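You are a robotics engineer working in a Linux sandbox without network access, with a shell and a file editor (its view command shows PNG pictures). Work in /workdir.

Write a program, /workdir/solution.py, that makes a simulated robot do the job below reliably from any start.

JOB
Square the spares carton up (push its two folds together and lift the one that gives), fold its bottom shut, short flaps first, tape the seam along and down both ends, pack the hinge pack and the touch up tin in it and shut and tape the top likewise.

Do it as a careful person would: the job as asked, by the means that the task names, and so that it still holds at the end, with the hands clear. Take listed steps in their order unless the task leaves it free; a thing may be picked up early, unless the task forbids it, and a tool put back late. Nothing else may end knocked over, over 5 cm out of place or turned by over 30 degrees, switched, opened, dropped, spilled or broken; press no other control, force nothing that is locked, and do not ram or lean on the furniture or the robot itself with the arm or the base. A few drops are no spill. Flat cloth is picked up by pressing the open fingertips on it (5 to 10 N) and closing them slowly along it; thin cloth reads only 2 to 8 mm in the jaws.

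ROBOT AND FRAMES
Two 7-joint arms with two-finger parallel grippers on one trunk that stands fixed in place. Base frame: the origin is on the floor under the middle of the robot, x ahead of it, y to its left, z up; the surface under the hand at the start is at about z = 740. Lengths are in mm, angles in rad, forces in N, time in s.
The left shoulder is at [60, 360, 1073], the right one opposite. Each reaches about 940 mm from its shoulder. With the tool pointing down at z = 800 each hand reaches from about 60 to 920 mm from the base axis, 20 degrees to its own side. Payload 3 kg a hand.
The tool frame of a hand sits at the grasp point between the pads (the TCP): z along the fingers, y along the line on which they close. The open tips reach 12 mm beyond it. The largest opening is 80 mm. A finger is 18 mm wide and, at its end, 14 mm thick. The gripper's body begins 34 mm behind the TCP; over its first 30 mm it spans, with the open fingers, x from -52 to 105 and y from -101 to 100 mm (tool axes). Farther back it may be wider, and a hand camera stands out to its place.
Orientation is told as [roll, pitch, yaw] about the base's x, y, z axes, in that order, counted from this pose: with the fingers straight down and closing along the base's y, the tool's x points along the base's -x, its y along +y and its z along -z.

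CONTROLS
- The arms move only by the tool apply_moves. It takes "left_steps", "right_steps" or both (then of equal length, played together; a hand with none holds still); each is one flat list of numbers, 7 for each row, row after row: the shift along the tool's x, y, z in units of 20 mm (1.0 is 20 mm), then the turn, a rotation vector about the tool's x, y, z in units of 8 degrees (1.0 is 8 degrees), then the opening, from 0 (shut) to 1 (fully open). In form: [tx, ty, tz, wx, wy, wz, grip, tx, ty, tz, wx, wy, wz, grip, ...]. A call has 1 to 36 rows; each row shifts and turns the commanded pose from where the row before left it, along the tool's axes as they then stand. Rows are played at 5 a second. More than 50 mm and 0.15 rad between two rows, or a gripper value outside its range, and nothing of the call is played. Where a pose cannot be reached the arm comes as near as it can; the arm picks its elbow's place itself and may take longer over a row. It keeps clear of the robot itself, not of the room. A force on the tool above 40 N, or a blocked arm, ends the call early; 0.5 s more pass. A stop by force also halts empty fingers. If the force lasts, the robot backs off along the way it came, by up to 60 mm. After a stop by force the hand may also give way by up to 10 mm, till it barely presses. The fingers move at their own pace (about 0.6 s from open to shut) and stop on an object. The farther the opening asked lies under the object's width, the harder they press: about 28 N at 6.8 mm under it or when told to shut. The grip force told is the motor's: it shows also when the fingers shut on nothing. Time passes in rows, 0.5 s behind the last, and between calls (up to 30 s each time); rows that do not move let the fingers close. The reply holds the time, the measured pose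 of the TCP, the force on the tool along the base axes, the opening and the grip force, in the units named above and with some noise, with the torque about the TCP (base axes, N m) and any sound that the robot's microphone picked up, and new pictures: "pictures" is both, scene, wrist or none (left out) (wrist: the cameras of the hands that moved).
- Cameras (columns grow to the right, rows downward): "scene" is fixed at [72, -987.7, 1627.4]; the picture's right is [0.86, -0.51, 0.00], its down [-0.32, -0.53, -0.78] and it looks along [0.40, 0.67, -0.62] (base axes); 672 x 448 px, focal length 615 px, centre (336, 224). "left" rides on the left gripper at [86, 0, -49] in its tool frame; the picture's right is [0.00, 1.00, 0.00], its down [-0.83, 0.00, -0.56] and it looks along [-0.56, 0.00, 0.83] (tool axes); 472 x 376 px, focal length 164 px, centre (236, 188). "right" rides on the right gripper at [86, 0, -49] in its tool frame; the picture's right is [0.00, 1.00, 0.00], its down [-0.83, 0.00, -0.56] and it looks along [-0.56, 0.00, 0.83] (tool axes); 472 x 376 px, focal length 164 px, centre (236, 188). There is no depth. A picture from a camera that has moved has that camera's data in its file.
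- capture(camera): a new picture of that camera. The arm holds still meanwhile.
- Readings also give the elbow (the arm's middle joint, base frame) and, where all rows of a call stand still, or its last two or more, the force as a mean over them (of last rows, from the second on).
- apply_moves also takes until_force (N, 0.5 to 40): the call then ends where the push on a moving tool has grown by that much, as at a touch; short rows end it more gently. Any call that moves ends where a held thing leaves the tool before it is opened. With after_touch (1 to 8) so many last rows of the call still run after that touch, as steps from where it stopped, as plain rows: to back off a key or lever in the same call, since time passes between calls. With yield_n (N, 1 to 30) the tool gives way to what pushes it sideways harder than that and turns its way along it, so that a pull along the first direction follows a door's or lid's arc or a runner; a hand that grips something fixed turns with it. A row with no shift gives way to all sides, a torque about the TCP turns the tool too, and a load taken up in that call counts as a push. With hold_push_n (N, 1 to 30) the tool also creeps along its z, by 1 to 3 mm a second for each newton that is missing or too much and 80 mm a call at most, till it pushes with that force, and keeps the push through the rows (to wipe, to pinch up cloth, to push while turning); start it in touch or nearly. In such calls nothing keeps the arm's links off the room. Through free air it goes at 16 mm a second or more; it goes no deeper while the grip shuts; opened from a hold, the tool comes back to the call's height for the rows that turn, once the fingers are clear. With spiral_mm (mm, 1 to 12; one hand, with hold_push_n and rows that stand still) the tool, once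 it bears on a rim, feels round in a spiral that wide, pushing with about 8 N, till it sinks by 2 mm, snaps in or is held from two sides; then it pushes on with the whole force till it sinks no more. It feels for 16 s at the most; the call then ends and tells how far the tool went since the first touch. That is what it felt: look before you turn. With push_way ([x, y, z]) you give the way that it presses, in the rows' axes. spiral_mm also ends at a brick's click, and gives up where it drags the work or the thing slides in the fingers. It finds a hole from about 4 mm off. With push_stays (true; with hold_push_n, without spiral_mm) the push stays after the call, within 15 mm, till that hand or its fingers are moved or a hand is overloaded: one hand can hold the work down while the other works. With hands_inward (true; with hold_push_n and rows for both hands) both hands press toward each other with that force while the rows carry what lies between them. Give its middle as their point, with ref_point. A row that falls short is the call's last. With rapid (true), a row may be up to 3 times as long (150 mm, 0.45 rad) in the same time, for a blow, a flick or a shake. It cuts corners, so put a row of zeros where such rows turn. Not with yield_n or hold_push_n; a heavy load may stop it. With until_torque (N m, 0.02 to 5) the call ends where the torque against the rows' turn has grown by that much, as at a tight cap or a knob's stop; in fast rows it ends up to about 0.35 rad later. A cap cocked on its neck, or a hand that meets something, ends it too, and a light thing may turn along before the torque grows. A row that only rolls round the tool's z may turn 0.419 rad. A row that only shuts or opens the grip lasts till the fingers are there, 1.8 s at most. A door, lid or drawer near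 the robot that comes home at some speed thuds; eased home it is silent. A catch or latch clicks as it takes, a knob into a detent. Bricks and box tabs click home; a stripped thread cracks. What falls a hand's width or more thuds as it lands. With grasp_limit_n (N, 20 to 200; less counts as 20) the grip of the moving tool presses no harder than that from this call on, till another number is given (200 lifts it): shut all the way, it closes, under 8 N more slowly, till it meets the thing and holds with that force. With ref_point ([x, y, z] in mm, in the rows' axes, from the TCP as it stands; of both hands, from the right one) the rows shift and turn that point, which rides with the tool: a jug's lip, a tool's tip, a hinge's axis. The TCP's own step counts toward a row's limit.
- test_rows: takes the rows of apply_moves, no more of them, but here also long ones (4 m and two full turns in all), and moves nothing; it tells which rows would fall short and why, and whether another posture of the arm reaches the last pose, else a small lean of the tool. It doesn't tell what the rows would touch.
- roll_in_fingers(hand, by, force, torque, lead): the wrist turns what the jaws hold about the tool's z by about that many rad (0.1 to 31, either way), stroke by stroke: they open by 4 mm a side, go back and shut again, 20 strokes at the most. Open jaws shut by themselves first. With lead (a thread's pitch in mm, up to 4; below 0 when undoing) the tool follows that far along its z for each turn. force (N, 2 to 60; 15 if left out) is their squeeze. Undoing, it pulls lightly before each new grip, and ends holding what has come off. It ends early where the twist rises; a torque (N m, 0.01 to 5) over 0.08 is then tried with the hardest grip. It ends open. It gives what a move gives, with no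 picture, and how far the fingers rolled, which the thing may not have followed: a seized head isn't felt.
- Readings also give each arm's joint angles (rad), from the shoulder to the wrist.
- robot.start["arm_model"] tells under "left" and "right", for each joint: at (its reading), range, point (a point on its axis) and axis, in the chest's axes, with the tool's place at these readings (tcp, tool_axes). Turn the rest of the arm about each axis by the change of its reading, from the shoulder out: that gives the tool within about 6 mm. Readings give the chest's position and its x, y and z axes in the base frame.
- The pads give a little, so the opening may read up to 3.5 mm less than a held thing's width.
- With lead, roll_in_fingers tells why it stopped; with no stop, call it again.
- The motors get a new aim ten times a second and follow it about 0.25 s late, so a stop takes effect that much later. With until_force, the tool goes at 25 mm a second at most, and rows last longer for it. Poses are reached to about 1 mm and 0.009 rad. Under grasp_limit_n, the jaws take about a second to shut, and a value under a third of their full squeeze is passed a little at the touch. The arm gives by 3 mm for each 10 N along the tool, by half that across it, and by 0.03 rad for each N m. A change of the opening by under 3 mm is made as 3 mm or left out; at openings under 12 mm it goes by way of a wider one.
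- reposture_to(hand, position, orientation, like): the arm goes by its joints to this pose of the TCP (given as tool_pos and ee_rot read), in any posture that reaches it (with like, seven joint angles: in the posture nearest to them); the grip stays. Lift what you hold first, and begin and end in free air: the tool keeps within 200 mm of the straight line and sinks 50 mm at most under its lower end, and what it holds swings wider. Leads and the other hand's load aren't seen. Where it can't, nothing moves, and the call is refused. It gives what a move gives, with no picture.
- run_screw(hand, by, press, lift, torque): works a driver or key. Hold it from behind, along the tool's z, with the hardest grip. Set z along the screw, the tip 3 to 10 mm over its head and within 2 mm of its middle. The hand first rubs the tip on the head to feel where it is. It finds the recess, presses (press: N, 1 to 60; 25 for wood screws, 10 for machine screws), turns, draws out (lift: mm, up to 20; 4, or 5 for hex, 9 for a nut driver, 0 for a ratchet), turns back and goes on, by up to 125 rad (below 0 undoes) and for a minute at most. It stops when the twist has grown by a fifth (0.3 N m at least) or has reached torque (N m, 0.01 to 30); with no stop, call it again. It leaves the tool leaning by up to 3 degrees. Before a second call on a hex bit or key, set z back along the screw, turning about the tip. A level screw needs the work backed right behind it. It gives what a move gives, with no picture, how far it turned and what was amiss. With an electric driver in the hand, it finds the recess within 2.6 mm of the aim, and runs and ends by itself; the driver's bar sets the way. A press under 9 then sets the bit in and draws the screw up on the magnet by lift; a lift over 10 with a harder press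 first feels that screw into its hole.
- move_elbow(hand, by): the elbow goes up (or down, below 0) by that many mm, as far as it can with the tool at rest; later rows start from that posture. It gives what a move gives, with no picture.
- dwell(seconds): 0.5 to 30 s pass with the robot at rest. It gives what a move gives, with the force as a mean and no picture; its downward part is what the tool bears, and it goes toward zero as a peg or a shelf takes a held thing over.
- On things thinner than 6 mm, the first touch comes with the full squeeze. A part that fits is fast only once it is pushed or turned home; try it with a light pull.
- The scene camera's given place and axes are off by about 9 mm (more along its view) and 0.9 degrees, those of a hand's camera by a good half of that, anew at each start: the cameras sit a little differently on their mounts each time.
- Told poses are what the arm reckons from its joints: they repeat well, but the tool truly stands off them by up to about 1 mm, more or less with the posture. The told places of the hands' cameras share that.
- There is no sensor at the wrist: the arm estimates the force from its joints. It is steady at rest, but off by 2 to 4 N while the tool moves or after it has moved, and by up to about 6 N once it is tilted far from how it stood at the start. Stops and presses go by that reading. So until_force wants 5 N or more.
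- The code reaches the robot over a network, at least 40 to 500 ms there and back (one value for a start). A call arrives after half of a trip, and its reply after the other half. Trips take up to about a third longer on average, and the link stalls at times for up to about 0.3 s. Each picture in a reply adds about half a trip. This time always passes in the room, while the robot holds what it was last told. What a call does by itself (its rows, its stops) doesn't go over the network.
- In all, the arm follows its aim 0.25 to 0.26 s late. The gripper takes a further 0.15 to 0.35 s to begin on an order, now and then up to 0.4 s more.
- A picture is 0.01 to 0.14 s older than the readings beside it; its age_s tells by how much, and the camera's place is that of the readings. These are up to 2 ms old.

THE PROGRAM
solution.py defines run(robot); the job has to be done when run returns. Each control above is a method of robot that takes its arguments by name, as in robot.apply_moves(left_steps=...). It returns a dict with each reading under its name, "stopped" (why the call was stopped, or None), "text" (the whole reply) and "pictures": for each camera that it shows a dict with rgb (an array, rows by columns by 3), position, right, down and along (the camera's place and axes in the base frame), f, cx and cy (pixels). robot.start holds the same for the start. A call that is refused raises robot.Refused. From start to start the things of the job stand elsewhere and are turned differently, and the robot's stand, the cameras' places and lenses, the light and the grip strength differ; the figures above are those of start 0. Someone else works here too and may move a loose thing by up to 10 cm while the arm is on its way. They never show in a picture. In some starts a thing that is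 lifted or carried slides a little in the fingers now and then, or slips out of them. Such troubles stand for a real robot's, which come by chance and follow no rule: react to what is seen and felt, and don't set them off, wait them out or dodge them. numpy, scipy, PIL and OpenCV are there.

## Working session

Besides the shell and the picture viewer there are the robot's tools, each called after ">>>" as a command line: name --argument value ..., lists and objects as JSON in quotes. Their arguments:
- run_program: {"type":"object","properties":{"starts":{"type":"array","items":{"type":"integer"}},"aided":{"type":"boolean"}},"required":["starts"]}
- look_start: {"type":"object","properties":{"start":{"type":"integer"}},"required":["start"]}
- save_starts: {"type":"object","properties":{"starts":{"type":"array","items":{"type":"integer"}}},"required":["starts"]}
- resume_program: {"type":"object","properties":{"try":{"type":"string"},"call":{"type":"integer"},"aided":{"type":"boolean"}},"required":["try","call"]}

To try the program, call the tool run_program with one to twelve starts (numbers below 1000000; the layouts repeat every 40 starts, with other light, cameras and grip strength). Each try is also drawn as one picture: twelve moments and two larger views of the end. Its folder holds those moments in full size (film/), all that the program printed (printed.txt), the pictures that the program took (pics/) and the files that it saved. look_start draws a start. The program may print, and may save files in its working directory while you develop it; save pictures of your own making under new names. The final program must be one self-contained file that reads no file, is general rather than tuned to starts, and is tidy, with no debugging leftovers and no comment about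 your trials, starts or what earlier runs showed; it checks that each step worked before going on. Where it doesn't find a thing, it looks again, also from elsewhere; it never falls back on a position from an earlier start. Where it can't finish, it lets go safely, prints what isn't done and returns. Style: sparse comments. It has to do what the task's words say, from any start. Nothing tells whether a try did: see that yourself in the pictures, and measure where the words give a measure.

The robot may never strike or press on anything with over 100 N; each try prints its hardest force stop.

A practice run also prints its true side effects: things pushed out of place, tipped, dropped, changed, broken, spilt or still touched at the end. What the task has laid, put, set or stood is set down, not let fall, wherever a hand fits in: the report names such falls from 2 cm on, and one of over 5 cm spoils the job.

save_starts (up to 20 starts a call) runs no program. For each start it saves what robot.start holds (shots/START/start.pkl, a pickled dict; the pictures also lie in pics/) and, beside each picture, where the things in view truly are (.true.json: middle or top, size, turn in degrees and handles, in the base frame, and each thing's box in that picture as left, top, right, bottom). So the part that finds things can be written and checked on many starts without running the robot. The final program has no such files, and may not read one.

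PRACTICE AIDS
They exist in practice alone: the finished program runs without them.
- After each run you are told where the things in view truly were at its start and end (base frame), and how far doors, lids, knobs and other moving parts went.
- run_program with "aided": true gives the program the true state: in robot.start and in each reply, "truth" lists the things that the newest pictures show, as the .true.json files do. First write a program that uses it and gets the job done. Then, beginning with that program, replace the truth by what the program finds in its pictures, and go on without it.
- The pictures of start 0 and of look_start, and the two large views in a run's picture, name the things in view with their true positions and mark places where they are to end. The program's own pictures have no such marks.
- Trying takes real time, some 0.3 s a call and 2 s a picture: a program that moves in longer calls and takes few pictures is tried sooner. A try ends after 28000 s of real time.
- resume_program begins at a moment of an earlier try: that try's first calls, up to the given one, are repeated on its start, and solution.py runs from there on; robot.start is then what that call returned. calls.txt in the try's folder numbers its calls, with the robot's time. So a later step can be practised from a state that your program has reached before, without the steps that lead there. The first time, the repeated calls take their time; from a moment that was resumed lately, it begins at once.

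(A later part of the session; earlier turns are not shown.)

View /workdir/v/a.png

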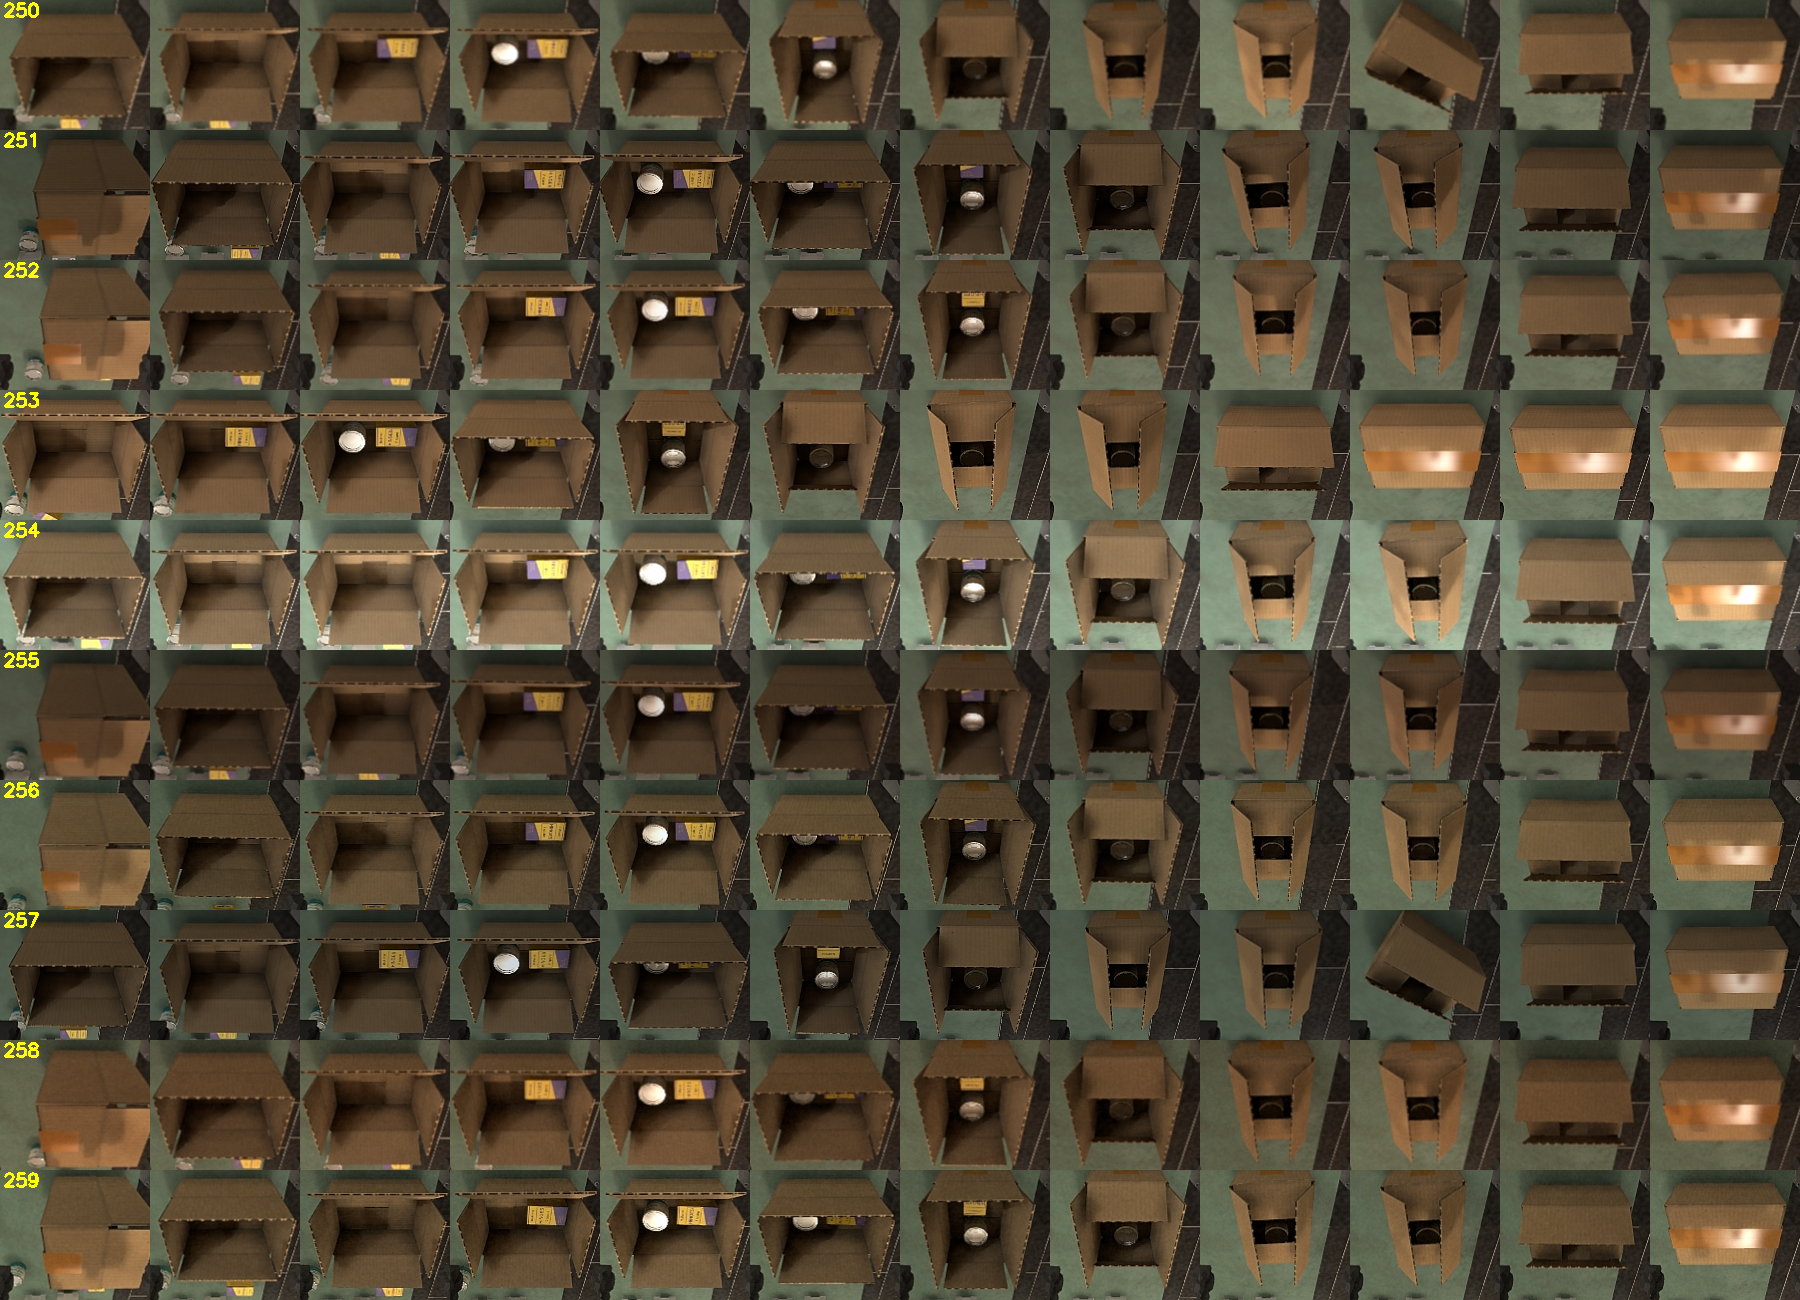

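View /workdir/v/finals2.png

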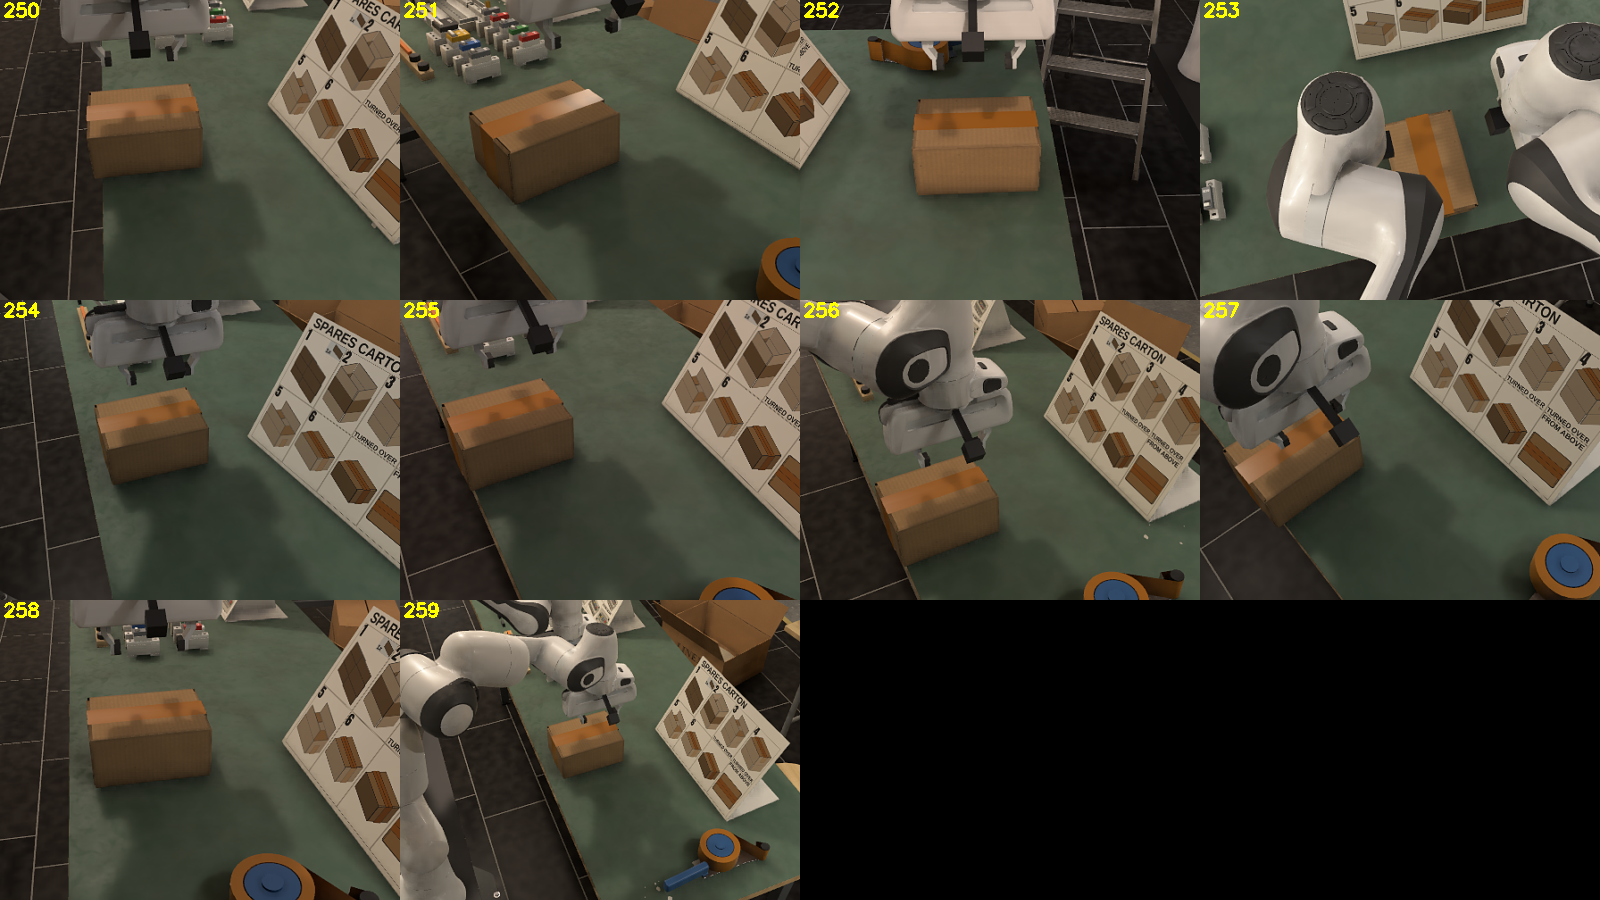

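```bash
cd /workdir; cmp solution.py keep/v080.py && wc -l solution.py; grep -n "open(\|pickle\|imwrite\|truth\|TODO\|print(" solution.py; grep -n "#" solution.py; echo; for d in runs/064_* runs/06[89]_* runs/07[019]_* runs/080_*; do grep -q "^The carton is packed" $d/printed.txt && echo ok || { echo "FAIL $d" >&2; cat $d/printed.txt | cut -c1-140 >&2; }; done | sort | uniq -c; grep -H "Could not\|not run" runs/080_*/printed.txt
```

```text
1479 solution.py
1160:            print(f"The tape was not run to its end: {trouble}.")
1450:                print(f"Could not {name}: {trouble}.")
1472:        print("The carton is packed, and shut and taped at both ends.")
1479:        print(f"Stopped, as {trouble}. Still to do: {', '.join(job.left_to_do()) or 'nothing'}.")
64:# ---------------------------------------------------------------- the things
189:# ---------------------------------------------------------------- seeing
468:# ---------------------------------------------------------------- moving
636:# ---------------------------------------------------------------- room on the table
710:# ---------------------------------------------------------------- the job
717:# Where the roller's axle stands as it presses the tape on, from the middle of the seam.
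1341:    # -------- the order of work

     69 ok
runs/080_start251/printed.txt:Could not set aside: the hand is empty.
runs/080_start253/printed.txt:Could not tape: the hand is empty.
runs/080_start254/printed.txt:Could not put in: the hand is empty.
runs/080_start256/printed.txt:Could not take gun: the hand is empty.FAIL runs/064_start101
The tape was not run to its end: it does not take.
Could not take gun: the hand is empty.
Could not turn gun over: stopped in row 22 (right hand): the force on the tool passed its limit at 40 N (the readings are from after the sto
Could not turn gun over: stopped in row 22 (right hand): the force on the tool passed its limit at 48 N (the readings are from after the sto
Could not turn gun over: stopped in row 22 (right hand): the force on the tool passed its limit at 49 N (the readings are from after the sto
Could not turn gun over: stopped in row 22 (right hand): the force on the tool passed its limit at 48 N (the readings are from after the sto
Could not turn gun over: stopped in row 22 (right hand): the force on the tool passed its limit at 48 N (the readings are from after the sto
Stopped, as the step 'turn gun over' does not work. Still to do: shut and tape the bottom, pack the hinge pack, pack the touch up tin, shut 
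FAIL runs/070_start187
Could not tape: the hand is empty.
Stopped, as the tape gun was not found. Still to do: shut and tape the bottom, pack the hinge pack, pack the touch up tin, shut and tape the
FAIL runs/071_start196
Could not tape: the hand is empty.
Could not retrieve gun: a pose is out of reach.
Could not retrieve gun: a pose is out of reach.
Could not retrieve gun: a pose is out of reach.
Could not retrieve gun: a pose is out of reach.
Could not retrieve gun: a pose is out of reach.
Stopped, as the step 'retrieve gun' does not work. Still to do: shut and tape the bottom, pack the hinge pack, pack the touch up tin, shut a
```

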